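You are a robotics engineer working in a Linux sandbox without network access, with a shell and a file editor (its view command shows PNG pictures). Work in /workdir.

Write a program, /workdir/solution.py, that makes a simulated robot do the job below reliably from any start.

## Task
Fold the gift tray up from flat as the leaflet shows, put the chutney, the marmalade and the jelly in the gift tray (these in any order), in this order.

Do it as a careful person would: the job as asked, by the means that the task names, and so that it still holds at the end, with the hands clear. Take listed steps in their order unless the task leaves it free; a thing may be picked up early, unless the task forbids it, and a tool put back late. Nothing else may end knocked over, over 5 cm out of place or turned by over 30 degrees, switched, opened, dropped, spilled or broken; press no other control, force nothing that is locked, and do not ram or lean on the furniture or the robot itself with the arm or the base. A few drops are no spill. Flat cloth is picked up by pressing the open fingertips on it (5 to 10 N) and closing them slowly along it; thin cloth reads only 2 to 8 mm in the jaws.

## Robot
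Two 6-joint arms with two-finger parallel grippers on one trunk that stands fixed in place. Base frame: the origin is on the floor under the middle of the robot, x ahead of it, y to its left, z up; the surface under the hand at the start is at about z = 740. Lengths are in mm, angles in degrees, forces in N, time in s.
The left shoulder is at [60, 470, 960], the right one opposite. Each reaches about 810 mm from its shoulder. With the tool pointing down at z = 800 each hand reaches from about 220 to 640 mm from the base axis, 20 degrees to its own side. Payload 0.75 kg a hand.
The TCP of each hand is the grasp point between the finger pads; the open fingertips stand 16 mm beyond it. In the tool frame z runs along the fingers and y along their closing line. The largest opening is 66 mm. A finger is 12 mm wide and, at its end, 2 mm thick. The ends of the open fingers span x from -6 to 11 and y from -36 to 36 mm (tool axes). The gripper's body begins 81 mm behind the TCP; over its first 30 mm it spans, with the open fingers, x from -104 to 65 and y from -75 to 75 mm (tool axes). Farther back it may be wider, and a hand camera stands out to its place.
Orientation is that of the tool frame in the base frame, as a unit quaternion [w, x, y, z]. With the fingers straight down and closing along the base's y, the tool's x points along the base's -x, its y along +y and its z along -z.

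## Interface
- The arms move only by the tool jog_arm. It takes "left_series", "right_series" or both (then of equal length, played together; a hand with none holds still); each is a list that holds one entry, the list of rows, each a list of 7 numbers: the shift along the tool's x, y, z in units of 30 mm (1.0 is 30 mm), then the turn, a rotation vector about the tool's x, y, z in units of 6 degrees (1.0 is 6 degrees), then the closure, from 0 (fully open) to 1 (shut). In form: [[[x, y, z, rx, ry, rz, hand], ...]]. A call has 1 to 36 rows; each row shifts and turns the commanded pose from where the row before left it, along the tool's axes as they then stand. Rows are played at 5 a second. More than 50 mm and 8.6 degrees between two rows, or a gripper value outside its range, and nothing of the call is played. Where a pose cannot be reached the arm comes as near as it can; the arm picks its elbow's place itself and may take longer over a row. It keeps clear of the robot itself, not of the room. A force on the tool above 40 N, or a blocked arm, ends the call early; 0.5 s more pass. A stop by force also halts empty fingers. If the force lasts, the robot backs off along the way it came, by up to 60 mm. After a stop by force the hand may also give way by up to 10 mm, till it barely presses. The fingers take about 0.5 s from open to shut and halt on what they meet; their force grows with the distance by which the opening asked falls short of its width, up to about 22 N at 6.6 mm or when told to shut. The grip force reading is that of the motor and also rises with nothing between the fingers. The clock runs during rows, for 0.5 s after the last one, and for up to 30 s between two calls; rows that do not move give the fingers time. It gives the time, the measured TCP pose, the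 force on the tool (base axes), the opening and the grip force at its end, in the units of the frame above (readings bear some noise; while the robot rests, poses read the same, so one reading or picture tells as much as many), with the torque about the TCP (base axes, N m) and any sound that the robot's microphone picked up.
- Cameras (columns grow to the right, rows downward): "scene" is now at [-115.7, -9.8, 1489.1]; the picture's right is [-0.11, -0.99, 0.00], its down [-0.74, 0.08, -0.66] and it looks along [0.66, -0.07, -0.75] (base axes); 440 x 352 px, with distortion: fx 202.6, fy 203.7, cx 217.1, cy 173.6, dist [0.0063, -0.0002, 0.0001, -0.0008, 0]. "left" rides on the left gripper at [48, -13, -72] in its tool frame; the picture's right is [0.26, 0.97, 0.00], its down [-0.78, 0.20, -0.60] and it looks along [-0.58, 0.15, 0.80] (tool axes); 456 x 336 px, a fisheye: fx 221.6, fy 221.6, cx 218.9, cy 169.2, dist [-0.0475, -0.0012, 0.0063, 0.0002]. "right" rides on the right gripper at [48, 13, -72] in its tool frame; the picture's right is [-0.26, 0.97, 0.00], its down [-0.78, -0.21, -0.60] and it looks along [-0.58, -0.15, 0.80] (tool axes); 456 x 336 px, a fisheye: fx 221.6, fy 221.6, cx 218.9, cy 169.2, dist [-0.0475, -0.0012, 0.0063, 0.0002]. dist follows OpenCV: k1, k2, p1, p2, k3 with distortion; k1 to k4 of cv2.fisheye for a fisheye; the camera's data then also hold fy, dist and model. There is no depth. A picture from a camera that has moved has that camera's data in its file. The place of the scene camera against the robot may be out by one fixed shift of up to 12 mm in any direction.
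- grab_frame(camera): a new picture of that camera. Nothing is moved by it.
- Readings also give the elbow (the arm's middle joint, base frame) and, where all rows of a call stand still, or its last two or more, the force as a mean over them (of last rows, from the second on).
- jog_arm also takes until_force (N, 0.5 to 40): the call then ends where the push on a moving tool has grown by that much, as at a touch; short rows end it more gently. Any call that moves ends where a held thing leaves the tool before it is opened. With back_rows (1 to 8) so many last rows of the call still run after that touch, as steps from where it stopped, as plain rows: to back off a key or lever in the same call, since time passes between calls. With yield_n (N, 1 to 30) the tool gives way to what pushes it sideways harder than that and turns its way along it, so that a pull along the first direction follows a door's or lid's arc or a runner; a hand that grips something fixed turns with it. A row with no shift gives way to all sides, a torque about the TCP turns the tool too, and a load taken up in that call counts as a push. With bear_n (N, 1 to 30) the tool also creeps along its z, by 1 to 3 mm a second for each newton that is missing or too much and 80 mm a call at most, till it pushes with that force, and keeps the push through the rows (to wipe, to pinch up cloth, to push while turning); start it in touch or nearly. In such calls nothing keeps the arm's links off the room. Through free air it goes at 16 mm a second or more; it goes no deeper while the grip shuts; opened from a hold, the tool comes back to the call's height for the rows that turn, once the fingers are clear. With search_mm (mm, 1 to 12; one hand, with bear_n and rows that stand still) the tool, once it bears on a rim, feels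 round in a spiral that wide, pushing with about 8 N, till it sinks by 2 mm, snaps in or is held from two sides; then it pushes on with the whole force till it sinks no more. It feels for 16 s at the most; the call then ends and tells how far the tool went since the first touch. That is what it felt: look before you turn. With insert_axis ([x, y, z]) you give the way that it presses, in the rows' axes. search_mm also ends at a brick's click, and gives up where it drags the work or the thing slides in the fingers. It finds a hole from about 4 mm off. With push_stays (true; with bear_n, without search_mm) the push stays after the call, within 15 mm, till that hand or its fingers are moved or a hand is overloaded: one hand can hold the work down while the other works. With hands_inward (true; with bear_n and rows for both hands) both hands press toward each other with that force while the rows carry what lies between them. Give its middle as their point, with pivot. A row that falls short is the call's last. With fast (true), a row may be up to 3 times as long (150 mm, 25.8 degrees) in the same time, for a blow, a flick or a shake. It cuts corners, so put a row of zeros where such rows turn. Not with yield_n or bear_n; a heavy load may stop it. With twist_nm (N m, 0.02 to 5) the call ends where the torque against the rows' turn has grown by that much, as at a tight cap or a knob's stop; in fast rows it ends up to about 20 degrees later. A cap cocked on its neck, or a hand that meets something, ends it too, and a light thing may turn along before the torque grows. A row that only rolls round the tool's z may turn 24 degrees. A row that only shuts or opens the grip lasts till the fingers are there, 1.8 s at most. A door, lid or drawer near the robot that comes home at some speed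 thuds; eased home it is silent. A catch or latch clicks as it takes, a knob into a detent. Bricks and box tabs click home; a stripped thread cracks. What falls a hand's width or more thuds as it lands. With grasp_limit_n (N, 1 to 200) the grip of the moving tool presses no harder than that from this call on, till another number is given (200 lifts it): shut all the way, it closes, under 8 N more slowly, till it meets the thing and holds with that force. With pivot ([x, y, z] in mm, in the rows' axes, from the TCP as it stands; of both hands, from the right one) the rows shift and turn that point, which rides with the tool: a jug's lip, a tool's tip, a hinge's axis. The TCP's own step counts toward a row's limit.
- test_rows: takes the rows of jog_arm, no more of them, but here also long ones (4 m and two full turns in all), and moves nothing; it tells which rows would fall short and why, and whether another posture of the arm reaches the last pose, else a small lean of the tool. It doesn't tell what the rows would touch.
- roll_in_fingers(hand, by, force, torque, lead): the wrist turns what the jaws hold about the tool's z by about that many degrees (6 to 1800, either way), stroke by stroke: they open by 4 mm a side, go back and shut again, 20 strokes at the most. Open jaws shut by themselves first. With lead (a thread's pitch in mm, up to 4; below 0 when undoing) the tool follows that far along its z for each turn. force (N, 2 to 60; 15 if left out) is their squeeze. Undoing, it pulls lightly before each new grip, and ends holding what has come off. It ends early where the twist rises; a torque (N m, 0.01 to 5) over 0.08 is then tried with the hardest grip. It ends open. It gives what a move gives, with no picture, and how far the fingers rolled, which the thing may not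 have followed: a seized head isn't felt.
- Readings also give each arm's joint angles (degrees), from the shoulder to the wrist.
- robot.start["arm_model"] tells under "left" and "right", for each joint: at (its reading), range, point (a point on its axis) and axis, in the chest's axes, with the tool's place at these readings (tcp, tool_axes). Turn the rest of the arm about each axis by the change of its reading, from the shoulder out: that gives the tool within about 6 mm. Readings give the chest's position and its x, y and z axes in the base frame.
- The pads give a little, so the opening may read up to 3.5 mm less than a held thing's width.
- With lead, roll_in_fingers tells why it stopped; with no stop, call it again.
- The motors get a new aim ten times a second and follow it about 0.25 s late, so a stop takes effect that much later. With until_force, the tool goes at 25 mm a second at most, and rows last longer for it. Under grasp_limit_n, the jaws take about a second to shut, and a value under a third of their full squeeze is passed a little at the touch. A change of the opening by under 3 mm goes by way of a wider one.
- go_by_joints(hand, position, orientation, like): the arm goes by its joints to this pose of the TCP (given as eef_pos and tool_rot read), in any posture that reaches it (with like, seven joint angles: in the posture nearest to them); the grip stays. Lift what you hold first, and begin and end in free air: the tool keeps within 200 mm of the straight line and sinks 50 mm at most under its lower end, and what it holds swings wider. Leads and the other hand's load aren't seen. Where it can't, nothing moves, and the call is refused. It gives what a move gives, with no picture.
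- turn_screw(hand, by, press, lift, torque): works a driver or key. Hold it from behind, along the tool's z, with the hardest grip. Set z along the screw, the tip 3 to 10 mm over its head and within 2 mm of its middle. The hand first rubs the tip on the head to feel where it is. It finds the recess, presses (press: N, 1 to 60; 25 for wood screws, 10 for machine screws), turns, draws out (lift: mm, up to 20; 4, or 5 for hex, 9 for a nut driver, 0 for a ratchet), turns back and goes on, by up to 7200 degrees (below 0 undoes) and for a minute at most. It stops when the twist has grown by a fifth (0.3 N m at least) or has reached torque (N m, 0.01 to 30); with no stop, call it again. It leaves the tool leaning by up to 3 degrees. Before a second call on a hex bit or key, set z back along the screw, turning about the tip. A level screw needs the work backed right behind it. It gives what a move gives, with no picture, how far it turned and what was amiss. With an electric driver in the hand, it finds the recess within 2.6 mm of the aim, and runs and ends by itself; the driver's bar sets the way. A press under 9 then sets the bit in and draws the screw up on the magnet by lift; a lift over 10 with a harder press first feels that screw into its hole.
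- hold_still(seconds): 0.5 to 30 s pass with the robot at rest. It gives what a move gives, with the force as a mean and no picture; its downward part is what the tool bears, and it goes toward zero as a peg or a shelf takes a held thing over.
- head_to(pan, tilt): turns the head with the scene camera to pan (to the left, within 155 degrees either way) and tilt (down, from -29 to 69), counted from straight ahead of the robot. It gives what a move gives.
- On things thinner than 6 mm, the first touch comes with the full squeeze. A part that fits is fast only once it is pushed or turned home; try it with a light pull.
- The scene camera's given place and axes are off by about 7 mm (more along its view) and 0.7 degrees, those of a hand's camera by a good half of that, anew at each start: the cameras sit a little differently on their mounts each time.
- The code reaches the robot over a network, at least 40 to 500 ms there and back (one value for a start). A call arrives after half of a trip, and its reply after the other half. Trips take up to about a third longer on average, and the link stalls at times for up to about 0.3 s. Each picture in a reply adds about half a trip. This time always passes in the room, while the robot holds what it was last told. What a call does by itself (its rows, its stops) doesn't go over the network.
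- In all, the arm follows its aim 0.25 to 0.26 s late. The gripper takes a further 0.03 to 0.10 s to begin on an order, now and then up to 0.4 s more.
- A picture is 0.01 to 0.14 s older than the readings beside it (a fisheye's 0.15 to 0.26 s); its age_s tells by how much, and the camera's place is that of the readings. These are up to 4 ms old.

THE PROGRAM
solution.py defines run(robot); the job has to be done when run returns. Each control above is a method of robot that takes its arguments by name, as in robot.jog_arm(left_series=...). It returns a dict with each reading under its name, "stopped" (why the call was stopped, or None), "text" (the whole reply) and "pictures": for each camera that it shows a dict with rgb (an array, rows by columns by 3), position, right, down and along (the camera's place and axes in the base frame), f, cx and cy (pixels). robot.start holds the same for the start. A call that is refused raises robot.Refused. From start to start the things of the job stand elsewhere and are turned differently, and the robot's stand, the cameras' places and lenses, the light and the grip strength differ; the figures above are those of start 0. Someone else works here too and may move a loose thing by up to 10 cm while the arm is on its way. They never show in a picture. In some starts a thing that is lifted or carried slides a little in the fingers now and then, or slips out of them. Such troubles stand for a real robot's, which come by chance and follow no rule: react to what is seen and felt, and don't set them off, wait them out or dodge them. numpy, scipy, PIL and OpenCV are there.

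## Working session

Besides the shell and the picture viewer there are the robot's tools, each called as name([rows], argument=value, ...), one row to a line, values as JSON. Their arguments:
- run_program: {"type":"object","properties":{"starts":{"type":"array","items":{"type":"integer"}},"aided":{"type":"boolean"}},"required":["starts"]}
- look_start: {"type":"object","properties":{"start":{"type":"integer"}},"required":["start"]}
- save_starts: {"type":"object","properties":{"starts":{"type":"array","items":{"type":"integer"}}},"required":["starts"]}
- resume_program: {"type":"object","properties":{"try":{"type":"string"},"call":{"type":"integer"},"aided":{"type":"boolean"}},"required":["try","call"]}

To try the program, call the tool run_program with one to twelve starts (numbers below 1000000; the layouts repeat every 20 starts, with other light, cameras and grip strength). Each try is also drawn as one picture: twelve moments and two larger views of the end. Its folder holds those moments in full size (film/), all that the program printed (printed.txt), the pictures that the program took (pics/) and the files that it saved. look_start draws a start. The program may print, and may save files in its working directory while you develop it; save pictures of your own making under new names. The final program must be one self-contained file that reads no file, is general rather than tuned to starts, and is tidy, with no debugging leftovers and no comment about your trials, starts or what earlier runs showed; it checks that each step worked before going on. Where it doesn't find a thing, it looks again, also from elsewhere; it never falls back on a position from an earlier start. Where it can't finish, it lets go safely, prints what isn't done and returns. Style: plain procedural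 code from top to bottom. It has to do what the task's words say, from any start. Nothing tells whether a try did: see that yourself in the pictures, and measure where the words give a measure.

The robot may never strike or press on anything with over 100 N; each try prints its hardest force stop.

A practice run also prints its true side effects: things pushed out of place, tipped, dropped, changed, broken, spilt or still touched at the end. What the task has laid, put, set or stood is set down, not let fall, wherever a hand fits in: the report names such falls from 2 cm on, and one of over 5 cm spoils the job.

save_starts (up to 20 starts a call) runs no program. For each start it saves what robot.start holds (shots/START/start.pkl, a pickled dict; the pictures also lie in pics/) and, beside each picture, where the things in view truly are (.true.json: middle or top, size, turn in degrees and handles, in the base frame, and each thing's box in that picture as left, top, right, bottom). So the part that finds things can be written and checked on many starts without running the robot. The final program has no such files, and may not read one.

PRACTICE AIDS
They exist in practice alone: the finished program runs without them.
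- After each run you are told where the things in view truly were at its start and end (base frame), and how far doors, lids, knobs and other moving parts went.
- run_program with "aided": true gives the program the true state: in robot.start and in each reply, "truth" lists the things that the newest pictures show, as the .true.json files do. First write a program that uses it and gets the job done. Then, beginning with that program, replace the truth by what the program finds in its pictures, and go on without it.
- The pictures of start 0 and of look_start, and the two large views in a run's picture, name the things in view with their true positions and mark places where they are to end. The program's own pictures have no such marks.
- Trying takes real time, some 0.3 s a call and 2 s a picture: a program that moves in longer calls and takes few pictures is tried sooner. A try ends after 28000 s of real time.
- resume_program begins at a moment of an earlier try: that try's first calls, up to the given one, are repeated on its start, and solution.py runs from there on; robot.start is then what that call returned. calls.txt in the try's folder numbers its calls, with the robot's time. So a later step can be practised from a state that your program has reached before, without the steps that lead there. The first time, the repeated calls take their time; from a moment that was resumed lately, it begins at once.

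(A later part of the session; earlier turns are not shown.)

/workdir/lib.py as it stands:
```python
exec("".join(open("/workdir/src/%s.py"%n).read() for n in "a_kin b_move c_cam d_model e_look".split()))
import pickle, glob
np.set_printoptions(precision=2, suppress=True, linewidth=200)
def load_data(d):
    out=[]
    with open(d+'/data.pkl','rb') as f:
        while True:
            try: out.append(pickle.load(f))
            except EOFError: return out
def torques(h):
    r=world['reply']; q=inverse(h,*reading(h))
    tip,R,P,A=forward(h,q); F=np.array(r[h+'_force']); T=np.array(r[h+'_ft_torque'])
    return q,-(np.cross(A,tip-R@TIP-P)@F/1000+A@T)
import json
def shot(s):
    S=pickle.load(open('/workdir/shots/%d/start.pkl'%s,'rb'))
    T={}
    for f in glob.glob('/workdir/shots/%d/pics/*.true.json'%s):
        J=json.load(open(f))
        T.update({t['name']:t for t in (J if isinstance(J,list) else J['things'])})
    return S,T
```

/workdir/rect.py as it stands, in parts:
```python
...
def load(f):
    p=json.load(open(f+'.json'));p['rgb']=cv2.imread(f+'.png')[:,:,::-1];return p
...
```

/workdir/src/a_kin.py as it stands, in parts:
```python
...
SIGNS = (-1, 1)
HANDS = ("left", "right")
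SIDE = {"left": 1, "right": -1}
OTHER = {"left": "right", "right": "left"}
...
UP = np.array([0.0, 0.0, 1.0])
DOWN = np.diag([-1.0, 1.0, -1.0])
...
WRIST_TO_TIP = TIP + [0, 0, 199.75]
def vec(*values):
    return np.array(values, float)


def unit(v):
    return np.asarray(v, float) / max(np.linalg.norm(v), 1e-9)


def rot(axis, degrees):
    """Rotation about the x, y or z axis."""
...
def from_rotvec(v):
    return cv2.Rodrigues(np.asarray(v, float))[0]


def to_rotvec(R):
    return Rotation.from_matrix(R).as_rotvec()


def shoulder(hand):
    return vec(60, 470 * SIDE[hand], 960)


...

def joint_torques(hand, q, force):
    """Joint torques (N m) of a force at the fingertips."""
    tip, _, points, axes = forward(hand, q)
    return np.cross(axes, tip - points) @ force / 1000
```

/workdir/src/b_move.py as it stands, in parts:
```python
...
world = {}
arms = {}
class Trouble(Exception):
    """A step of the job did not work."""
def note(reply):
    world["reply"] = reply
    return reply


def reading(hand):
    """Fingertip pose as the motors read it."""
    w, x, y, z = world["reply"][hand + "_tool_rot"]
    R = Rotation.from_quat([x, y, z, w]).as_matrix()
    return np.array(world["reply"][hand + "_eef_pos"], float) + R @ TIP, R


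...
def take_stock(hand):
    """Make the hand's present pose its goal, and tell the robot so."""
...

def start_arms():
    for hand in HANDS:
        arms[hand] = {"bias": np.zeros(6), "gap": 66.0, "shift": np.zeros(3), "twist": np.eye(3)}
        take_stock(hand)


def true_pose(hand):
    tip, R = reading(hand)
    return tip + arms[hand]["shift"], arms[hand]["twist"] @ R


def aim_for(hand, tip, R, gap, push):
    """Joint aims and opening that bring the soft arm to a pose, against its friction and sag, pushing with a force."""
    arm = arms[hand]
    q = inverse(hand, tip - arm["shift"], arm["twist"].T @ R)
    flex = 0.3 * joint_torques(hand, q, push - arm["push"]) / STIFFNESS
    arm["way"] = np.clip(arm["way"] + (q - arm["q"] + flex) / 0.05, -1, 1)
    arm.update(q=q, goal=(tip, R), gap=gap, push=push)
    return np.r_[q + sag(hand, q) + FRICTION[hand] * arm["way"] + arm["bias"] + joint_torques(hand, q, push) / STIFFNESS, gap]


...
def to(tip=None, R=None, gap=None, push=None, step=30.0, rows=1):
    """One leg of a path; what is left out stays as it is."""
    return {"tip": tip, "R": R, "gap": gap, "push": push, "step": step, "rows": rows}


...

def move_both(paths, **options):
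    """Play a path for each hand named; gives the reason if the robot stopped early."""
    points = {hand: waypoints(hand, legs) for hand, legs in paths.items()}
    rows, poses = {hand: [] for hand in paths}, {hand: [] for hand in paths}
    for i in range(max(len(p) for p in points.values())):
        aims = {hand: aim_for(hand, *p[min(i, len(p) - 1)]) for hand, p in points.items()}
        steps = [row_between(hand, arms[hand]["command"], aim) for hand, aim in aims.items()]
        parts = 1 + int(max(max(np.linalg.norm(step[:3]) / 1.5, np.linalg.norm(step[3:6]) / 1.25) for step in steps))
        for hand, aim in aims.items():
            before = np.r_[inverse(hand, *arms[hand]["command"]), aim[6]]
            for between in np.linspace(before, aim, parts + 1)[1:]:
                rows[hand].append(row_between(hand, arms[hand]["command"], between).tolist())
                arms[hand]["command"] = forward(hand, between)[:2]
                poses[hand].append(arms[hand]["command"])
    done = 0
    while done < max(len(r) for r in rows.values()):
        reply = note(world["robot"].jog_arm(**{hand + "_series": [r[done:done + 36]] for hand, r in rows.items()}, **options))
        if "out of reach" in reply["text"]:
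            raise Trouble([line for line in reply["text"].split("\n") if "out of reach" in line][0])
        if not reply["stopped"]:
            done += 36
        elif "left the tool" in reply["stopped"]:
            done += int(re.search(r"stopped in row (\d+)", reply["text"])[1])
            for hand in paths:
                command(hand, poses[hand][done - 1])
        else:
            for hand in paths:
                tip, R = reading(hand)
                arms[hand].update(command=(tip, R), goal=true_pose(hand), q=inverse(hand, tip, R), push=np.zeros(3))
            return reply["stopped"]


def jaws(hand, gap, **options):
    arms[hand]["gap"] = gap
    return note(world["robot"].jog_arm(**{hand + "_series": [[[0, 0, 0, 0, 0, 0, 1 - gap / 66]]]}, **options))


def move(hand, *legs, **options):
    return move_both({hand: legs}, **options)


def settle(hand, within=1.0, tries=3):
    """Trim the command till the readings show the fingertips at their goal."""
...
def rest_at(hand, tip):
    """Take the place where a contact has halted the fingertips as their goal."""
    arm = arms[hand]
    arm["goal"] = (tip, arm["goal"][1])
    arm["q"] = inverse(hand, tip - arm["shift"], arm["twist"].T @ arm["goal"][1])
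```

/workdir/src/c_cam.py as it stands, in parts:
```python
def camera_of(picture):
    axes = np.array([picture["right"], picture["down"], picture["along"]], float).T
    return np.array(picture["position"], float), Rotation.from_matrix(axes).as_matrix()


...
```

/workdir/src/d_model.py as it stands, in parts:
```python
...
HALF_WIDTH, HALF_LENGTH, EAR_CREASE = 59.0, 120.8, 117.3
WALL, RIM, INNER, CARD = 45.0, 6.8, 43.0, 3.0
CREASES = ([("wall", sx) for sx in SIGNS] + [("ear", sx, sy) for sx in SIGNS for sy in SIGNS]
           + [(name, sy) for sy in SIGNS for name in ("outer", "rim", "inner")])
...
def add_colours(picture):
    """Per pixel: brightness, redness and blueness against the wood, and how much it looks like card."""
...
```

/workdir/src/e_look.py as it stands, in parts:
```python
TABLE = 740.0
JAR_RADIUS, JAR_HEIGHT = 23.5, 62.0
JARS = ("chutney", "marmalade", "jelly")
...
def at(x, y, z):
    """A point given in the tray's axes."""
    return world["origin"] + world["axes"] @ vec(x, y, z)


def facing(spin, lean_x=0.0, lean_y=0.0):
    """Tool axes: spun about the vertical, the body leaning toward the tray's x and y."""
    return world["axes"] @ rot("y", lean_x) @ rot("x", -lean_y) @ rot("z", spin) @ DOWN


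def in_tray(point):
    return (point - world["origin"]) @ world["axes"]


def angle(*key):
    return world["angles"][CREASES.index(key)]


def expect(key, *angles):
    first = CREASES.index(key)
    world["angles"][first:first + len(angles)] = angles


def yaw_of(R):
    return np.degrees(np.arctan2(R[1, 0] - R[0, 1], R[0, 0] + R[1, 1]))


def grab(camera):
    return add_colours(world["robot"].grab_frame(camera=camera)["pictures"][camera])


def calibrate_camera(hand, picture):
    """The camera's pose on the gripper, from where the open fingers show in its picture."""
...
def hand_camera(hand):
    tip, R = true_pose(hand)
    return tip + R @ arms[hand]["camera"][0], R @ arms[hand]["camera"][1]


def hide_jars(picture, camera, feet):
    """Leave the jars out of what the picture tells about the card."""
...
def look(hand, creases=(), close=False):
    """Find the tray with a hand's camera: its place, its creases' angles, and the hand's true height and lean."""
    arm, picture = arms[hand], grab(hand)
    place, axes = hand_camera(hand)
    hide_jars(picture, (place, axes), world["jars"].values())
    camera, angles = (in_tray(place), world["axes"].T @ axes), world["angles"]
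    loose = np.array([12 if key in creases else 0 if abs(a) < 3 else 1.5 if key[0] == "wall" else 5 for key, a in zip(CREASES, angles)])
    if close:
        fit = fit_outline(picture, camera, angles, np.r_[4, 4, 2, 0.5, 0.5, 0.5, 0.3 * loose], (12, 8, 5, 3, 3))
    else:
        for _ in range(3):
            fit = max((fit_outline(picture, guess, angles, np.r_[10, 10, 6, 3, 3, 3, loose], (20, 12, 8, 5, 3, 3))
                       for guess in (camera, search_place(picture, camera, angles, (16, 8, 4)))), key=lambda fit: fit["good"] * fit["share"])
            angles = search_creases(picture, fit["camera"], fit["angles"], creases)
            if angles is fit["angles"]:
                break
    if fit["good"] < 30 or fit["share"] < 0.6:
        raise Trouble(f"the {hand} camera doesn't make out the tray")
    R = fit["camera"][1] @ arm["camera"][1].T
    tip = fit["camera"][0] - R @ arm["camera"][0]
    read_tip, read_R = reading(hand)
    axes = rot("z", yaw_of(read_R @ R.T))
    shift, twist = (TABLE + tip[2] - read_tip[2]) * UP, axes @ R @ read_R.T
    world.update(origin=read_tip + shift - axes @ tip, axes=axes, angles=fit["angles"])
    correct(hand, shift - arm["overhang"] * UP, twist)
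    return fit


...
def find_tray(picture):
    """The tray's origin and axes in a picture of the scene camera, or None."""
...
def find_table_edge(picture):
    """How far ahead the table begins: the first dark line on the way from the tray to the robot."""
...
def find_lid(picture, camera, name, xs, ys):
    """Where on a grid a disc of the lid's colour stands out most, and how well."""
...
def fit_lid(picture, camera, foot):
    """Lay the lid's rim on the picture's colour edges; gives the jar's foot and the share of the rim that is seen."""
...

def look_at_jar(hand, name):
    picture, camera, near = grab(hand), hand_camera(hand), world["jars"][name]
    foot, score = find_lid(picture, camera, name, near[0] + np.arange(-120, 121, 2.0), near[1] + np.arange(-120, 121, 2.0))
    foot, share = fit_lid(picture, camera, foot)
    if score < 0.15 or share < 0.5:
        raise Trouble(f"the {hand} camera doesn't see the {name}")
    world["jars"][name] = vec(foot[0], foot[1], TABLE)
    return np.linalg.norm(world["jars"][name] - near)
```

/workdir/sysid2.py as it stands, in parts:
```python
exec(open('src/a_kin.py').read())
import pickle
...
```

```bash
cd /workdir; python3 - <<'EOF'
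s=open('src/b_move.py').read()
old=s[s.index("def start_arms():"):s.index("def true_pose(hand):")]
s=s.replace(old,"")
s=s.replace('''def aim_for(hand''','''def correct(hand, shift, twist):
    """Take in how far the hand truly lies from where it is read."""
    arm = arms[hand]
    tip, R = arm["goal"]
    arm.update(goal=(tip + shift - arm["shift"], twist @ arm["twist"].T @ R), shift=shift, twist=twist)


def aim_for(hand''')
open('src/b_move.py','w').write(s)
s=open('src/e_look.py').read()
s=s.replace('correct(hand, shift - arm["overhang"] * UP, twist)','correct(hand, shift, twist)')
old=s[s.index("def look_at_jar"):]
new='''def look_at_jar(hand, name):
    """Find a jar with a hand's camera; gives how far it is from where it was thought to be."""
    picture, camera, near = grab(hand), hand_camera(hand), world["jars"][name]
    foot, score = find_lid(picture, camera, name, near[0] + np.arange(-120, 121, 2.0), near[1] + np.arange(-120, 121, 2.0))
    foot, share = fit_lid(picture, camera, foot)
    if score < 0.15 or share < 0.5:
        raise Trouble(f"the {hand} camera doesn't see the {name}")
    world["jars"][name] = vec(foot[0], foot[1], TABLE)
    correct(hand, arms[hand]["shift"] + (TABLE - foot[2]) * UP, arms[hand]["twist"])
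    return np.linalg.norm(world["jars"][name] - near)


def find_jars(picture):
    feet, camera = {}, camera_of(picture)
    for name in ("jelly", "chutney", "marmalade"):
        foot, score = find_lid(picture, camera, name, np.arange(world["edge"] - 15, 760, 3.0), np.arange(-620, 620, 3.0))
        if score > 0.4:
            feet[name] = foot + 7 * unit((foot - camera[0]) * [1, 1, 0])
            hide_jars(picture, camera, [feet[name]])
    return feet


def survey():
    """Find the tray and the jars with the scene camera, turning the head if one is missing."""
    for head in (None, (0, 52), (25, 48), (-25, 48)):
        if head:
            note(world["robot"].head_to(pan=head[0], tilt=head[1]))
        picture = grab("scene")
        origin, axes = find_tray(picture) or (None, None)
        if origin is None:
            continue
        if "origin" not in world or np.linalg.norm(origin - world["origin"]) > 35 or abs(yaw_of(axes.T @ world["axes"])) > 8:
            world.update(origin=origin, axes=axes)
        world.setdefault("edge", find_table_edge(picture))
        feet = find_jars(picture)
        if len(feet) == len(JARS):
            world["jars"] = {name: foot + world["origin"] - origin for name, foot in feet.items()}
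            return
    raise Trouble("the tray or a jar is not to be seen")
'''
s=s.replace(old,new)
open('src/e_look.py','w').write(s)
s=open('src/a_kin.py').read()
s=s.replace('''def joint_torques''','''def reaches(hand, tip, R):
    return np.linalg.norm(tip - R @ WRIST_TO_TIP - shoulder(hand)) < 560


def within_reach(hand, tip, R):
    """The same tool axes, leaning to the hand's own side as far as it takes to get there."""
    for lean in range(30):
        leaning = rot("x", -SIDE[hand] * lean) @ R
        if reaches(hand, tip, leaning):
            break
    return leaning


def joint_torques''')
open('src/a_kin.py','w').write(s)
s=open('src/b_move.py').read()
old=s[s.index("        else:\n            for hand in paths:\n                tip, R = reading(hand)"):s.index("def jaws")]
new='''        else:
            raise Trouble(reply["stopped"])


'''
s=s.replace(old,new).replace('"""Play a path for each hand named; gives the reason if the robot stopped early."""','"""Play a path for each hand named."""')
s=s.replace("def move_both(paths, **options):","def move_both(paths):").replace("for hand, r in rows.items()}, **options))","for hand, r in rows.items()}))")
s=s.replace('''def jaws(hand, gap, **options):
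    arms[hand]["gap"] = gap
    return note(world["robot"].jog_arm(**{hand + "_series": [[[0, 0, 0, 0, 0, 0, 1 - gap / 66]]]}, **options))


def move(hand, *legs, **options):
    return move_both({hand: legs}, **options)
''','''def move(hand, *legs):
    move_both({hand: legs})


def jaws(hand, gap):
    arms[hand]["gap"] = gap
    note(world["robot"].jog_arm(**{hand + "_series": [[[0, 0, 0, 0, 0, 0, 1 - gap / 66]]]}))


def width(hand):
    return world["reply"][hand + "_width"]
''')
s=s.replace('''    world["reply"] = reply
''','''    world["reply"] = reply
    world["clicks"] += str(reply.get("heard")).count("click")
''')
open('src/b_move.py','w').write(s)
EOF
cat > src/f_hands.py <<'EOF'


def route(hand, tip, R):
    """The legs to a pose with open fingers, by way of a height that clears the jars."""
    here, high = arms[hand]["goal"][0], TABLE + 105
    return [to(push=0 * UP, rows=3 if arms[hand]["push"].any() else 1), to(vec(here[0], here[1], max(here[2], high)), step=15),
            to(vec(tip[0], tip[1], max(tip[2], high)), R, 66), to(tip, step=15), to(rows=2)]


def route_aside(hand):
    return route(hand, vec(300, 430 * SIDE[hand], 960), DOWN)


def hover(hand, tip, R):
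    """Go to a pose over the tray and find the tray from there."""
    origin, axes = world["origin"], world["axes"]
    move(hand, *route(hand, tip, R))
    look(hand)
    if np.linalg.norm(world["origin"] - origin) > 45 or abs(yaw_of(axes.T @ world["axes"])) > 12:
        raise Trouble("the tray has been moved")


def touch(hand, tip, force):
    """Lower the fingertips on what lies at this point, take that for their true height, and press."""
    move(hand, to(tip + 5 * UP, step=4), to(tip - 8 * UP, step=2), to(rows=2))
    above = true_pose(hand)[0][2] - tip[2]
    if above > 12:
        raise Trouble(f"something is under the {hand} hand")
    if above > -5:
        correct(hand, arms[hand]["shift"] - above * UP, arms[hand]["twist"])
        rest_at(hand, tip)
    move(hand, to(tip, push=-force * UP, rows=2))


def hold(hand, x, y, force, lean_x=0, lean_y=30):
    """Press the card to the table with closed fingers."""
    R = within_reach(hand, at(x, y, 0), rot("y", lean_x) @ rot("x", -lean_y * SIDE[hand]) @ DOWN)
    hover(hand, at(x, y, 75), R)
    move(hand, to(at(x, y, 60), within_reach(hand, at(x, y, 0), R), 0, rows=3), to(at(x, y, 15), step=12))
    touch(hand, at(x, y, CARD), force)


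def inspect(hand, creases):
    """Let the tray go, and measure creases from over the hand's end of it."""
    sy = SIDE[hand]
    move_both({hand: route(hand, at(0, 190 * sy, 85), facing(-90 * sy)), OTHER[hand]: route_aside(OTHER[hand])})
    look(hand, creases)


def let_go():
    """After a mishap: ease off, open the fingers a little and rise."""
    for hand in HANDS:
        take_stock(hand)
        jaws(hand, min(66, width(hand) + 16))
        if arms[hand]["goal"][0][2] < TABLE + 105:
            move(hand, *route(hand, *arms[hand]["goal"])[:2])
EOF
cat > src/g_jars.py <<'EOF'


def grip_point(foot, R):
    return foot + 46 * UP + 12 * R[:, 2]


def others(name):
    return [foot for other, foot in world["jars"].items() if other != name]


def apart(a, b):
    return np.linalg.norm((a - b)[:2])


def wall_distance(point):
    """How far a point is from the line of the tray's walls, seen from above; below zero inside."""
    beyond = np.abs(in_tray(point)[:2]) - [61, 116]
    return np.linalg.norm(np.maximum(beyond, 0)) + min(beyond.max(), 0)


def walls_up():
    return max(angle("wall", sx) for sx in SIGNS) > 30


def best_grip(hand, name, foot, lean):
    """Cost and tool axes of the best spin for holding a jar here: in reach, the fingers and the camera clear."""
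    x, y, _ = foot - shoulder(hand)
    grips = []
    for spin in range(-75, 76, 15):
        R = rot("z", np.degrees(np.arctan2(y, x)) + spin) @ rot("y", -lean) @ DOWN
        fingers = [foot + 38 * s * R[:, 1] for s in SIGNS]
        low_parts = fingers + [grip_point(foot, R) + R @ vec(55, 0, -90)] * (lean > 25)
        gaps = [apart(part, other) - JAR_RADIUS - 12 for part in low_parts for other in others(name)]
        gaps += [abs(wall_distance(finger)) - 8 for finger in fingers if walls_up()]
        far = not reaches(hand, grip_point(foot, R) + 10 * unit(vec(x, y, 0)), R)
        grips.append((abs(spin) / 10 + 2 * max(0, 15 - min(gaps)) + 1000 * far, R))
    return min(grips, key=lambda grip: grip[0])


def plan_carry(name, spot):
    """The hand, and its axes at the jar and at the spot, for moving a jar upright."""
    plans = []
    for hand in HANDS:
        for lean in range(15, 50, 5):
            (cost, R), (spot_cost, spot_R) = [best_grip(hand, name, foot, lean) for foot in (world["jars"][name], spot)]
            plans.append((cost + spot_cost + lean / 5, hand, R, spot_R))
    cost, hand, R, spot_R = min(plans, key=lambda plan: plan[0])
    if cost >= 1000:
        raise Trouble(f"the {name} is out of reach")
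    return hand, R, spot_R


def check_grip(hand, name):
    if not 38 < width(hand) < 53:
        raise Trouble(f"the {name} is not in the {hand} hand")


def pick_up(hand, name, R):
    move(hand, *route(hand, grip_point(world["jars"][name], R) + 55 * UP, R))
    look_at_jar(hand, name)
    for _ in range(4):
        tip = grip_point(world["jars"][name], R)
        if not reaches(hand, tip - 8 * unit(tip - shoulder(hand)), R):
            raise Trouble(f"the {name} has been moved")
        move(hand, to(tip + 42 * UP, step=15), to(rows=2))
        settle(hand, within=2)
        if look_at_jar(hand, name) < 6:
            break
    tip = grip_point(world["jars"][name], R)
    move(hand, to(tip + 36 * UP, rows=2), to(tip, step=8), to())
    jaws(hand, 0)
    check_grip(hand, name)


def carry(hand, name, spot, R):
    """Carry the held jar to over a spot, no higher than what is in its way calls for."""
    tip, start_R = arms[hand]["goal"]
    start = tip - grip_point(0, start_R)
    parts = np.linspace(0, 1, 2 + int(apart(start, spot) / 18))
    feet = [(start + t * (spot - start)) * [1, 1, 0] + TABLE * UP for t in parts]
    turns = [start_R @ from_rotvec(t * to_rotvec(start_R.T @ R)) for t in parts]
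    heights = []
    for foot, turn in zip(feet, turns):
        near_jar = any(apart(foot + s * turn[:, 1], other) < 57 for s in (-24, 0, 24) for other in others(name))
        near_wall = walls_up() and wall_distance(foot) < (50 if world["locked"] == set(SIGNS) else 150)
        heights.append(max(16, 60 * near_wall, 78 * near_jar))
    heights = [max(h - 1.2 * apart(foot, other) for h, other in zip(heights, feet)) for foot in feet]
    move(hand, *[to(grip_point(foot + h * UP, turn), turn, step=22) for foot, turn, h in zip(feet, turns, heights)], to(rows=2))
    check_grip(hand, name)
    world["jars"][name] = feet[-1] + heights[-1] * UP


def set_down(hand, name, spot):
    tip, R = arms[hand]["goal"]
    down = grip_point(spot, R)
    move(hand, to(vec(down[0], down[1], tip[2]), step=12), to(down + 10 * UP, step=12), to(down - 6 * UP, step=4), to())
    if true_pose(hand)[0][2] > down[2] + 14:
        move(hand, to(tip, step=12))
        return False
    rest_at(hand, vec(down[0], down[1], true_pose(hand)[0][2]))
    move(hand, to(), to(gap=66, rows=3), to(rows=2), to(down + 48 * UP, step=12), to(rows=2))
    world["jars"][name] = vec(spot[0], spot[1], TABLE)
    return True


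def move_jar(name, spot, into_tray=False):
    """Stand a jar on a spot, or else back where it stood."""
    hand, R, spot_R = plan_carry(name, spot)
    slot = in_tray(spot)
    pick_up(hand, name, R)
    home = world["jars"][name]
    carry(hand, name, spot, spot_R)
    try:
        for _ in range(3 * into_tray):
            look(hand)
            spot = at(*slot)
            if apart(spot, world["jars"][name]) < 20:
                break
            carry(hand, name, spot, spot_R)
        stands = set_down(hand, name, spot)
    except Trouble:
        check_grip(hand, name)
        take_stock(hand)
        stands = False
    if not stands:
        carry(hand, name, home, R)
        set_down(hand, name, home)
        raise Trouble(f"the {name} found no place to stand")
    look_at_jar(hand, name)


def is_packed(name):
    return wall_distance(world["jars"][name]) < -12


def pack(name, y):
    """Stand a jar in the tray, at this place along it or as near as the other jars allow."""
    spots = [at(x, along, CARD) for x in (0, -16, 16) for along in range(-72, 73, 6)]
    move_jar(name, max(spots, key=lambda spot: 5 * min([56] + [apart(spot, other) for other in others(name)]) - apart(spot, at(0, y, 0))), True)
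EOF
cat > src/h_room.py <<'EOF'


def work_place():
    """Where both hands reach all of the card, and all of it lies on the table."""
    x = np.clip(world["edge"] + 122, 390, 430)
    return vec(x, 0.6 * (x - 390) + 5, TABLE)


def is_in_place():
    return apart(world["origin"], work_place()) < 25 and abs(yaw_of(world["axes"])) < 9


def slide_poses(origin, yaw):
    """The tray's poses on its way to the work place."""
    steps = 2 + int(max(apart(origin, work_place()) / 7, abs(yaw) / 2.5))
    return [(origin + t * (work_place() - origin), rot("z", (1 - t) * yaw)) for t in np.linspace(0, 1, steps)]


def is_in_the_way(foot, margin=0):
    """Whether the card or the hands would meet a jar here, in sliding the tray or in folding it."""
    poses = [(world["origin"], world["axes"])] if is_in_place() else slide_poses(world["origin"], yaw_of(world["axes"]))
    zones = [(poses[-1], (189, 252))] + [(pose, size) for pose in poses for size in ((150, 215), (106, 264), (64, 304))]
    return any(np.all(np.abs((foot - origin) @ axes)[:2] < vec(*size) + margin) for (origin, axes), size in zones)


def park(name):
    foot = world["jars"][name]
    spots = [vec(x, y * s, TABLE) for x in np.arange(max(world["edge"] + 50, 270), 560, 15) for y in range(255, 346, 15) for s in SIGNS]
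    spots = [spot for spot in spots if not is_in_the_way(spot, 25) and all(apart(spot, other) > 90 for other in others(name))]
    if not spots:
        raise Trouble(f"there is no free place for the {name}")
    move_jar(name, min(spots, key=lambda spot: apart(spot, foot)))


def slide_tray():
    """Press on the card with both hands and slide it to the work place."""
    spots, views = {}, []
    for hand in HANDS:
        spots[hand] = vec(0, SIDE[hand] * (60 if walls_up() else np.clip(100 - SIDE[hand] * world["origin"][1], 90, 190)), 0)
        hold(hand, 0, spots[hand][1], 9, lean_y=17)
        views.append(np.r_[world["origin"], yaw_of(world["axes"])])
    *origin, yaw = np.mean(views, 0)
    poses, paths, ends = slide_poses(vec(*origin), yaw), {}, {}
    for hand in HANDS:
        tips = np.array([place + axes @ spots[hand] for place, axes in poses])
        tips += arms[hand]["goal"][0] - tips[0]
        upright = rot("x", -17 * SIDE[hand]) @ DOWN
        paths[hand] = [to(tip, within_reach(hand, tip, upright), push=-9 * UP + 1.5 * unit(tip - last)) for last, tip in zip(tips, tips[1:])]
        ends[hand] = tips[-1]
    for _ in range(4):
        move_both({hand: paths[hand] + [to()] for hand in HANDS})
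        short = {hand: (ends[hand] - true_pose(hand)[0]) * [1, 1, 0] for hand in HANDS}
        stretch = (short["left"] - short["right"]) * [0, 0.5, 0]
        short = {hand: short[hand] - SIDE[hand] * stretch for hand in HANDS}
        if max(np.linalg.norm(left) for left in short.values()) < 4:
            break
        paths = {hand: [to(arms[hand]["goal"][0] + short[hand], step=5)] for hand in HANDS}
    for hand in HANDS:
        rest_at(hand, vec(*true_pose(hand)[0][:2], ends[hand][2]))
    move_both({hand: [to(push=-9 * UP, rows=2)] for hand in HANDS})
    world.update(origin=work_place(), axes=np.eye(3))
    inspect("left", ())


def look_round():
    move_both({hand: route_aside(hand) for hand in HANDS})
    survey()


def make_room():
    """Clear the jars out of the way and bring the tray to the work place."""
    for _ in range(8):
        blocking = [name for name in JARS if is_in_the_way(world["jars"][name])]
        if blocking:
            park(max(blocking, key=lambda name: abs(world["jars"][name][1])))
        elif is_in_place():
            return
        else:
            slide_tray()
            look_round()
    raise Trouble("there is no room to fold the tray")
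EOF
cat > src/i_fold.py <<'EOF'


def pad_at(x, y, z, side, R):
    """Where the open left hand has to be for the finger on that side of the tray to be at this point."""
    return at(x, y, z) + 33 * side * R[:, 1]


def finger_beside_edge(side, y, R, force):
    """Set the open left hand down with its outer finger on the table, just outside a long edge of the card."""
    hover("left", pad_at(104 * side, y, 70, side, R), R)
    move("left", to(pad_at(112 * side, y, 15, side, R), step=12), to(rows=2))
    look("left", close=True)
    touch("left", pad_at(109 * side, y, 0, side, R), force)


def loosen_wall(sx):
    """Break a long wall's crease: pin the wall down and lift the rest of the card by the opposite edge."""
    make_room()
    y = 0 if sx > 0 else 70
    hold("right", 69 * sx, y - 30, 18, lean_x=6 if sx > 0 else -12)
    R = within_reach("left", at(-80 * sx, y, 0), facing(90, -7 * sx))
    finger_beside_edge(-sx, y, R, 5)
    inward = sx * world["axes"][:, 0]

    def edge(a, push, **pace):
        c, s = np.cos(np.radians(a)), np.sin(np.radians(a))
        force = push[0] * (c * inward - s * UP) + push[1] * (s * inward + c * UP)
        return to(pad_at(sx * (HALF_WIDTH - 163 * c), y, 163 * s, -sx, R), push=force, **pace)

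    move_both({"left": [edge(0, (5, -5), rows=4), edge(0, (6, -2.5), rows=6), edge(0, (5, -2.5), rows=3)],
               "right": [to(push=-18 * UP - 3 * inward, rows=10), to(push=-18 * UP - 2 * inward, rows=3)]})
    move("left", edge(6, (5, 0.6), step=3), *[edge(a, (5, 1.3), step=4) for a in (13, 25, 38)], to())
    move("left", *[edge(a, (2.7, 1.2), step=6) for a in (31, 24, 17, 11)])
    move_both({"left": [to(push=0 * UP, rows=2), to(pad_at(-114 * sx, y, 22, -sx, R), rows=4)], "right": [to(push=-18 * UP, rows=2)]})
    inspect("left", CREASES[:2])


def raise_wall(sx):
    """Sweep a long wall up and far over the floor, so that it springs back to upright."""
    make_room()
    hold("right", -8 * sx, -20, 22)
    R = within_reach("left", at(80 * sx, 55, 0), facing(90, 13, 22) if sx > 0 else facing(65, -13, 10))
    first = max(10, angle("wall", sx) - 8)
    finger_beside_edge(sx, 55, R, 2)
    inward, overlap = -sx * world["axes"][:, 0], min(9, WALL * np.sin(np.radians(first)) - 1)

    def sweep(a, effort=1, rows=1):
        c, s = np.cos(np.radians(a)), np.sin(np.radians(a))
        out, z = (WALL * c + 1.5 * s - overlap / 3, WALL * s - overlap) if a < 72 else (37 * c + 1.5 * s, 1.5 + 37 * s - 1.5 * c)
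        force = (4.5 + 0.35 * max(0, a - 127)) * (s * inward + c * UP)
        return to(pad_at(sx * (HALF_WIDTH + out), 55, z, sx, R), push=effort * force + 3 * max(0, 1 - a / 50) * inward, rows=rows)

    angles = np.r_[np.arange(first, 100, 6), np.arange(100, 161, 3)]
    move("left", sweep(first, 0, rows=5))
    move_both({"left": [sweep(a) for a in angles],
               "right": [to(push=-22 * UP - 4 * np.sin(np.radians(max(a, 90))) * min(1, a / 50) * inward) for a in angles]})
    move("left", *[sweep(a, 0) for a in np.linspace(160, 90, 6)], to(pad_at(sx * (HALF_WIDTH + 17), 55, 40, sx, R)))
    expect(("wall", sx), 81)
    expect(("ear", sx, -1), -33, -33)
    inspect("left", CREASES[:6])


def fold_ears(hand):
    """Sweep the two ears at the hand's end far in, so that they spring back to lie across the end."""
    sy = SIDE[hand]
    make_room()
    hold(OTHER[hand], 0, -20 * sy, 15)
    hover(hand, at(0, 140 * sy, 100), facing(0))

    def sweep(sx, a, z=9, clear=0, step=8):
        along, off, lean = [np.interp(a, [-50, 0, 45, 90, 130, 170], values)
                            for values in ([40, 43, 42, 38, 34, 30], [12, 7, 8, 13, 17, 11], [3, 14, 16, 6, 0, 0])]
        c, s = np.cos(np.radians(a)), np.sin(np.radians(a))
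        tip = at(sx * (62 - along * s + (off + clear) * c), sy * (EAR_CREASE + along * c + (off + clear) * s), z)
        return to(tip, within_reach(hand, tip, facing(0, sx * lean, sy * lean)), 0, step=step)

    for sx in (1, -1):
        if not ear_is_in(sx, sy):
            move(hand, sweep(sx, -50, 80, 8, 30), sweep(sx, -50, 9, 8, 12))
            move(hand, *[sweep(sx, a) for a in np.linspace(-50, 172, 21)], to())
            move(hand, *[sweep(sx, a) for a in np.linspace(156, 90, 5)], sweep(sx, 80, 80, 0, 12))
            expect(("ear", sx, sy), 88)
    inspect(hand, CREASES[:2] + [("ear", sx, sy) for sx in SIGNS])


def ear_is_in(sx, sy):
    return angle("ear", sx, sy) > 70


def loosen_end(hand):
    """Break an end wall's crease: take the near wall and tip the tray up on that end."""
    sy = SIDE[hand]
    make_room()
    hover(hand, at(-71, 70 * sy, 90), facing(-90 * sy, -7))
    grip, R, pivot = at(-60.6, 70 * sy, 8), facing(-90 * sy, -7), at(0, HALF_LENGTH * sy, 0)
    move(hand, to(at(-67, 70 * sy, 58), R, 30, step=12), to(grip, step=12), to(gap=0, rows=4), to(rows=2))

    def tip_up(a):
        turn = from_rotvec(-sy * np.radians(a) * world["axes"][:, 0])
        return to(pivot + turn @ (grip - pivot) + 3 * UP * min(1, a / 8), turn @ R)

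    move(hand, *[tip_up(a) for a in np.linspace(0, 48, 13)], to())
    move(hand, *[tip_up(a) for a in np.linspace(48, 0, 11)], to(rows=2), to(gap=30, rows=3), to(at(-68, 70 * sy, 65), step=15))
    expect(("outer", sy), 20)
    inspect(hand, [("outer", sy)])


def roll_end(hand):
    """Push the end wall up, roll the inner wall over the ears, pinch the two and push the tabs into their slots."""
    sy = SIDE[hand]
    make_room()
    hold(OTHER[hand], 0, -20 * sy, 15, lean_y=28)
    hover(hand, at(0, 190 * sy, 90), facing(0))
    R, inward = facing(0), -sy * world["axes"][:, 1]

    def finger(out, z, gap=66, push=0 * UP, **pace):
        return to(at(0, sy * (HALF_LENGTH + out + gap / 2), z), R, gap, push, **pace)

    def push_up(a):
        turns = np.radians(a + vec(0, 5, 10) * min(1, a / 25))
        out, z = [WALL, RIM, INNER + 1] @ np.c_[np.cos(turns), np.sin(turns)] + 1.5 * vec(np.sin(turns[2]), 1 - np.cos(turns[2]))
        return finger(out + 6.6, z - 14, 20 if a < 45 else 66, inward * min(3, 1.2 / np.sin(np.radians(a))), step=8)

    move(hand, finger(108, 75, 20, step=15), finger(108, 14, 20, step=12))
    touch(hand, finger(108, 0, 20)["tip"], 0)
    move(hand, *[push_up(a) for a in np.linspace(10, 90, 17)], to(rows=2),
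         finger(-20, 69, 66, 2 * inward, step=6), finger(-18, 52, 66, 2 * inward - 5 * UP, step=5))
    move(hand, finger(-38, 47, 66, -2 * UP, step=6))
    move(hand, finger(-38, 28, 50, -3 * UP, rows=4))
    move(hand, finger(-32, 24, 34, -4 * UP, rows=4), finger(-26, 21, 27, -4 * UP, rows=2))
    world["clicks"] = 0
    for _ in range(3):
        move(hand, finger(-26, 8, 27, -3 * UP, step=4), to())
        move(hand, finger(-21, 7, 22), finger(-13, 7, 17))
        jaws(hand, 6.5)
        move(hand, finger(-6.5, 0, 6.5, -12 * UP, rows=4), to(rows=2))
        move(hand, finger(-6.5, 7, 6.5, rows=2))
        jaws(hand, 30)
        if world["clicks"] >= 2:
            break
    move(hand, finger(-20, 60, 30, step=12))
    expect(("outer", sy), *([90, 90, 90] if world["clicks"] else [50, 48, 60]))
    inspect(hand, [("outer", sy)])
    if angle("outer", sy) > 78:
        seat_end(hand)


def seat_end(hand):
    """Press on the rim over both tabs, so that they are home."""
    sy = SIDE[hand]
    R = within_reach(hand, at(0, 112 * sy, WALL), facing(-90 * sy))
    move(hand, to(at(0, 115 * sy, 70), R, step=20), to(at(0, 115 * sy, 56), step=7))
    settle(hand)
    move(hand, to(at(0, 115 * sy, 47), step=4), to(at(0, 115 * sy, 43), push=-18 * UP, rows=4), to(rows=2), to(at(0, 115 * sy, 60), push=0 * UP, rows=4))
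    inspect(hand, [("outer", sy)])
    if angle("outer", sy) > 78:
        world["locked"].add(sy)
EOF
cat > src/j_main.py <<'EOF'


def attempt(what, action, is_done):
    """Do one step till it shows to be done, looking round before each try."""
    for _ in range(5):
        if is_done():
            return
        try:
            look_round()
            action()
        except (Trouble, world["robot"].Refused) as trouble:
            print(f"{what}: {trouble}")
            let_go()
    if not is_done():
        raise Trouble(f"could not {what}")


def fold_tray():
    for sx, name in ((1, "far"), (-1, "near")):
        attempt(f"loosen the {name} wall", lambda: loosen_wall(sx), lambda: angle("wall", sx) > 6)
    for sx, name in ((1, "far"), (-1, "near")):
        attempt(f"raise the {name} wall", lambda: raise_wall(sx), lambda: angle("wall", sx) > 72)
    for hand in HANDS:
        attempt(f"fold the {hand} ears in", lambda: fold_ears(hand), lambda: all(ear_is_in(sx, SIDE[hand]) for sx in SIGNS))
    for hand in HANDS:
        attempt(f"loosen the {hand} end", lambda: loosen_end(hand), lambda: angle("outer", SIDE[hand]) > 11)
        attempt(f"lock the {hand} end", lambda: roll_end(hand), lambda: SIDE[hand] in world["locked"])


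def pack_jars():
    for _ in range(3):
        right, middle, left = sorted(JARS, key=lambda name: in_tray(world["jars"][name])[1])
        for name, y in ((middle, 0), (right, -66), (left, 66)):
            attempt(f"put the {name} in", lambda: is_packed(name) or pack(name, y), lambda: is_packed(name))
        look_round()
        if all(is_packed(name) for name in JARS):
            return
    raise Trouble("the jars do not stay in the tray")


def begin(robot):
    world.update(robot=robot, reply=robot.start, angles=np.zeros(len(CREASES)), jars={}, locked=set(), clicks=0)
    for hand in HANDS:
        arms[hand] = {"bias": np.zeros(6), "gap": 66.0, "shift": np.zeros(3), "twist": np.eye(3)}
        calibrate_camera(hand, add_colours(robot.start["pictures"][hand]))
    for hand in HANDS:
        take_stock(hand)


def run(robot):
    try:
        begin(robot)
        fold_tray()
        pack_jars()
        print("The tray is folded and holds the three jars.")
    except (Trouble, robot.Refused) as trouble:
        undone = ["folding the tray"] * (len(world["locked"]) < 2)
        undone += [f"putting the {name} in" for name in JARS if name not in world["jars"] or not is_packed(name)]
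        print(f"Stopped: {trouble}. Not done: {', '.join(undone)}.")
EOF
cat > src/x_dev.py <<'EOF'


# ---- dev helpers
import pickle, time, sys, copy, traceback
np.set_printoptions(precision=1, suppress=True, linewidth=200)
LOG = open("log.txt", "w")
DEV = {"n": 0, "snaps": 0, "A": np.zeros(12), "told": np.zeros(12), "T": {}, "flip": None}
NAMES = "N F nr nl fr fl Ro Rr Ri Lo Lr Li".split()
def log(*a): _print(*a, file=LOG, flush=True)
_print = print
def print(*a):
    _print(*[str(x)[:110] for x in a]); log("PRINT", *a)

def take_truth(r):
    T = {t["name"]: t for t in r.get("truth", []) or []}
    DEV["T"].update(T)
    if "gift tray" in T and DEV["flip"] is None: DEV["flip"] = np.sin(np.radians(T["gift tray"]["yaw"])) < 0
    N, F, L, R = ("front", "back", "left", "right") if DEV["flip"] else ("back", "front", "right", "left")
    for i, k in enumerate(CREASES):
        if k[0] == "wall": n = (N if k[1] < 0 else F) + " wall"
        elif k[0] == "ear": n = (R if k[2] < 0 else L) + " " + (N if k[1] < 0 else F) + " ear"
        else: n = (R if k[1] < 0 else L) + {"outer": " outer wall", "rim": " wall top", "inner": " inner wall"}[k[0]]
        if "gift tray " + n in T: DEV["A"][i] = T["gift tray " + n]["now"]

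def changed():
    A, told = DEV["A"], DEV["told"]
    s = " ".join("%s=%.0f" % (n, a) for n, a, b in zip(NAMES, A, told) if abs(a - b) > 1.4)
    DEV["told"] = np.where(abs(A - told) > 1.4, A, told)
    g = DEV["T"].get("gift tray")
    if g:
        p = np.r_[g["centre"][:2], g["yaw"] % 180 - 90]
        if np.abs(p - DEV.get("p", 0)).max() > 2: DEV["p"] = p; s += " @%s" % p.round().astype(int)
    for n in JARS:
        j = DEV["T"].get(n)
        if j:
            p = np.r_[j["centre"], j.get("tilt") or 0]
            if np.abs(p - DEV.get(n, 0)).max() > 2: DEV[n] = p; s += " %s%s" % (n[:3], p.round().astype(int))
    return s

def caller():
    f = sys._getframe(2)
    while f.f_code.co_name in ("move", "move_both", "command", "jaws", "grab", "call"): f = f.f_back
    return "%s:%d" % (f.f_code.co_name, f.f_lineno - f.f_code.co_firstlineno)

class Counter:
    def __init__(self, robot): self.r = robot; self.start = robot.start; self.Refused = robot.Refused
    def __getattr__(self, name):
        def call(**k):
            DEV["n"] += 1
            r = getattr(self.r, name)(**k)
            take_truth(r)
            if name == "grab_frame":
                DEV["snaps"] += 1
                pickle.dump({"pic": r["pictures"][k["camera"]], "cam": k["camera"], "T": DEV["T"], "A": DEV["A"], "arms": arms, "by": caller(), "args": DEV.get("args"),
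                             "world": {a: ({x: y for x, y in b.items() if x != "pictures"} if a == "reply" else b) for a, b in world.items() if a != "robot"}}, open("snap_%03d.pkl" % DEV["snaps"], "wb"))
                return r
            with open("data.pkl", "ab") as f: pickle.dump(({a: v for a, v in r.items() if a not in ("pictures",)}, arms), f)
            s = ""
            for h in HANDS:
                if (h + "_series" in k or k.get("hand") == h) and "origin" in world:
                    old, world["reply"] = world["reply"], r
                    s += " %s%s e%s w%.0f" % (h[0], in_tray(true_pose(h)[0]).round().astype(int), ((true_pose(h)[0] - arms[h]["goal"][0]) @ world["axes"]).round().astype(int), r[h + "_width"])
                    world["reply"] = old
            known = ("clock", "left_", "right_", "chest", "head pan", "stops so far", "left joints allow", "right joints allow")
            extra = [l[:110] for l in r["text"].split("\n") if l and not l.startswith(known)]
            log(re.sub(r"\[ ", "[", re.sub(" +", " ", "#%d %s%s | %s %s" % (DEV["n"], caller(), s, changed(), "!! %s" % extra if extra else ""))))
            return r
        return call

_look, _look_at_jar, _survey, _attempt, _begin, _run, _touch = look, look_at_jar, survey, attempt, begin, run, touch
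def tray_err():
    g = DEV["T"].get("gift tray")
    est = np.r_[world["origin"][:2], yaw_of(world["axes"])]
    return "err%s" % (est - np.r_[g["centre"][:2], g["yaw"] % 180 - 90]).round().astype(int) if g else "at%s" % est.round().astype(int)
def look(hand, creases=(), close=False):
    DEV["args"] = (creases, close)
    try: F = _look(hand, creases, close)
    except Trouble:
        log("  look", DEV["snaps"], hand, "FAILED"); raise
    log("  look", DEV["snaps"], hand[0], "%d %.2f" % (F["good"], F["share"]), tray_err(), "dz%.1f" % arms[hand]["shift"][2], "tw", np.degrees(to_rotvec(arms[hand]["twist"]))[:2],
        " ".join("%s=%.0f(%.0f)" % (n, a, b) for n, a, b, k in zip(NAMES, world["angles"], DEV["A"], CREASES) if k in creases or DEV["T"] and abs(a - b) > 12))
    return F
def look_at_jar(hand, name):
    DEV["args"] = name
    try: d = _look_at_jar(hand, name)
    except Trouble:
        log("  jar", DEV["snaps"], hand, name, "FAILED"); raise
    j = DEV["T"].get(name)
    log("  jar", DEV["snaps"], hand[0], name, "moved %.1f" % d, "err", (world["jars"][name][:2] - (j["centre"][:2] if j else 0)).round(), "dz%.1f" % arms[hand]["shift"][2])
    return d
def survey():
    _survey()
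    log("  survey", DEV["snaps"], tray_err(), "edge %d" % world["edge"], *[(world["jars"][n][:2] - (DEV["T"][n]["centre"][:2] if n in DEV["T"] else 0)).round().astype(int) for n in JARS], changed())
def touch(hand, tip, force):
    z = arms[hand]["shift"][2]; _touch(hand, tip, force); log("  touch", hand[0], "%.1f" % (z - arms[hand]["shift"][2]))
class Enough(Exception): pass
def attempt(what, action, is_done):
    if not is_done():
        if STOP and what.startswith(STOP): raise Enough()
        pickle.dump(({k: v for k, v in world.items() if k != "robot"}, arms, DEV), open("stage%d.pkl" % DEV["n"], "wb"))
        log("==", what, "call", DEV["n"], "t=%d" % world["reply"]["clock"])
    _attempt(what, action, is_done)
def begin(robot):
    if not RESUME:
        take_truth(robot.start); return _begin(robot)
    w, a, d = pickle.load(open("/workdir/runs/%s/stage%d.pkl" % RESUME, "rb"))
    world.update(w); arms.update(a); DEV.update(d); world["robot"] = robot
def run(robot):
    try: _run(Counter(robot))
    except Enough: pass
    except Exception: log(traceback.format_exc()); raise
    log("END t=%d" % world["reply"]["clock"], " ".join("%s=%.0f" % x for x in zip(NAMES, DEV["A"])))
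EOF
cat > mk.sh <<'EOF'
# sh mk.sh [STOP-prefix] [RESUME tuple]
cat src/a_kin.py src/b_move.py src/c_cam.py src/d_model.py src/e_look.py src/f_hands.py src/g_jars.py src/h_room.py src/i_fold.py src/j_main.py > final.py
cat final.py src/x_dev.py > solution.py
echo "STOP = '$1'" >> solution.py
echo "RESUME = ${2:-None}" >> solution.py
[ -n "$3" ] && cat src/$3.py >> solution.py
python3 -m py_compile solution.py
EOF
mv src/e[1-9].py src/x_look.py old/ ; sed -i 's/"a_kin b_move c_cam d_model e_look"/"a_kin b_move c_cam d_model e_look f_hands g_jars h_room i_fold j_main"/' lib.py; sh mk.sh "fold the left ears"; python3 -c "
from lib import *
D=load_data('runs/028_start7')
print([(i,r['heard']) for i,(r,a) in enumerate(D) if r.get('heard')])"
```

```text
[(12, 'click, click')]
```

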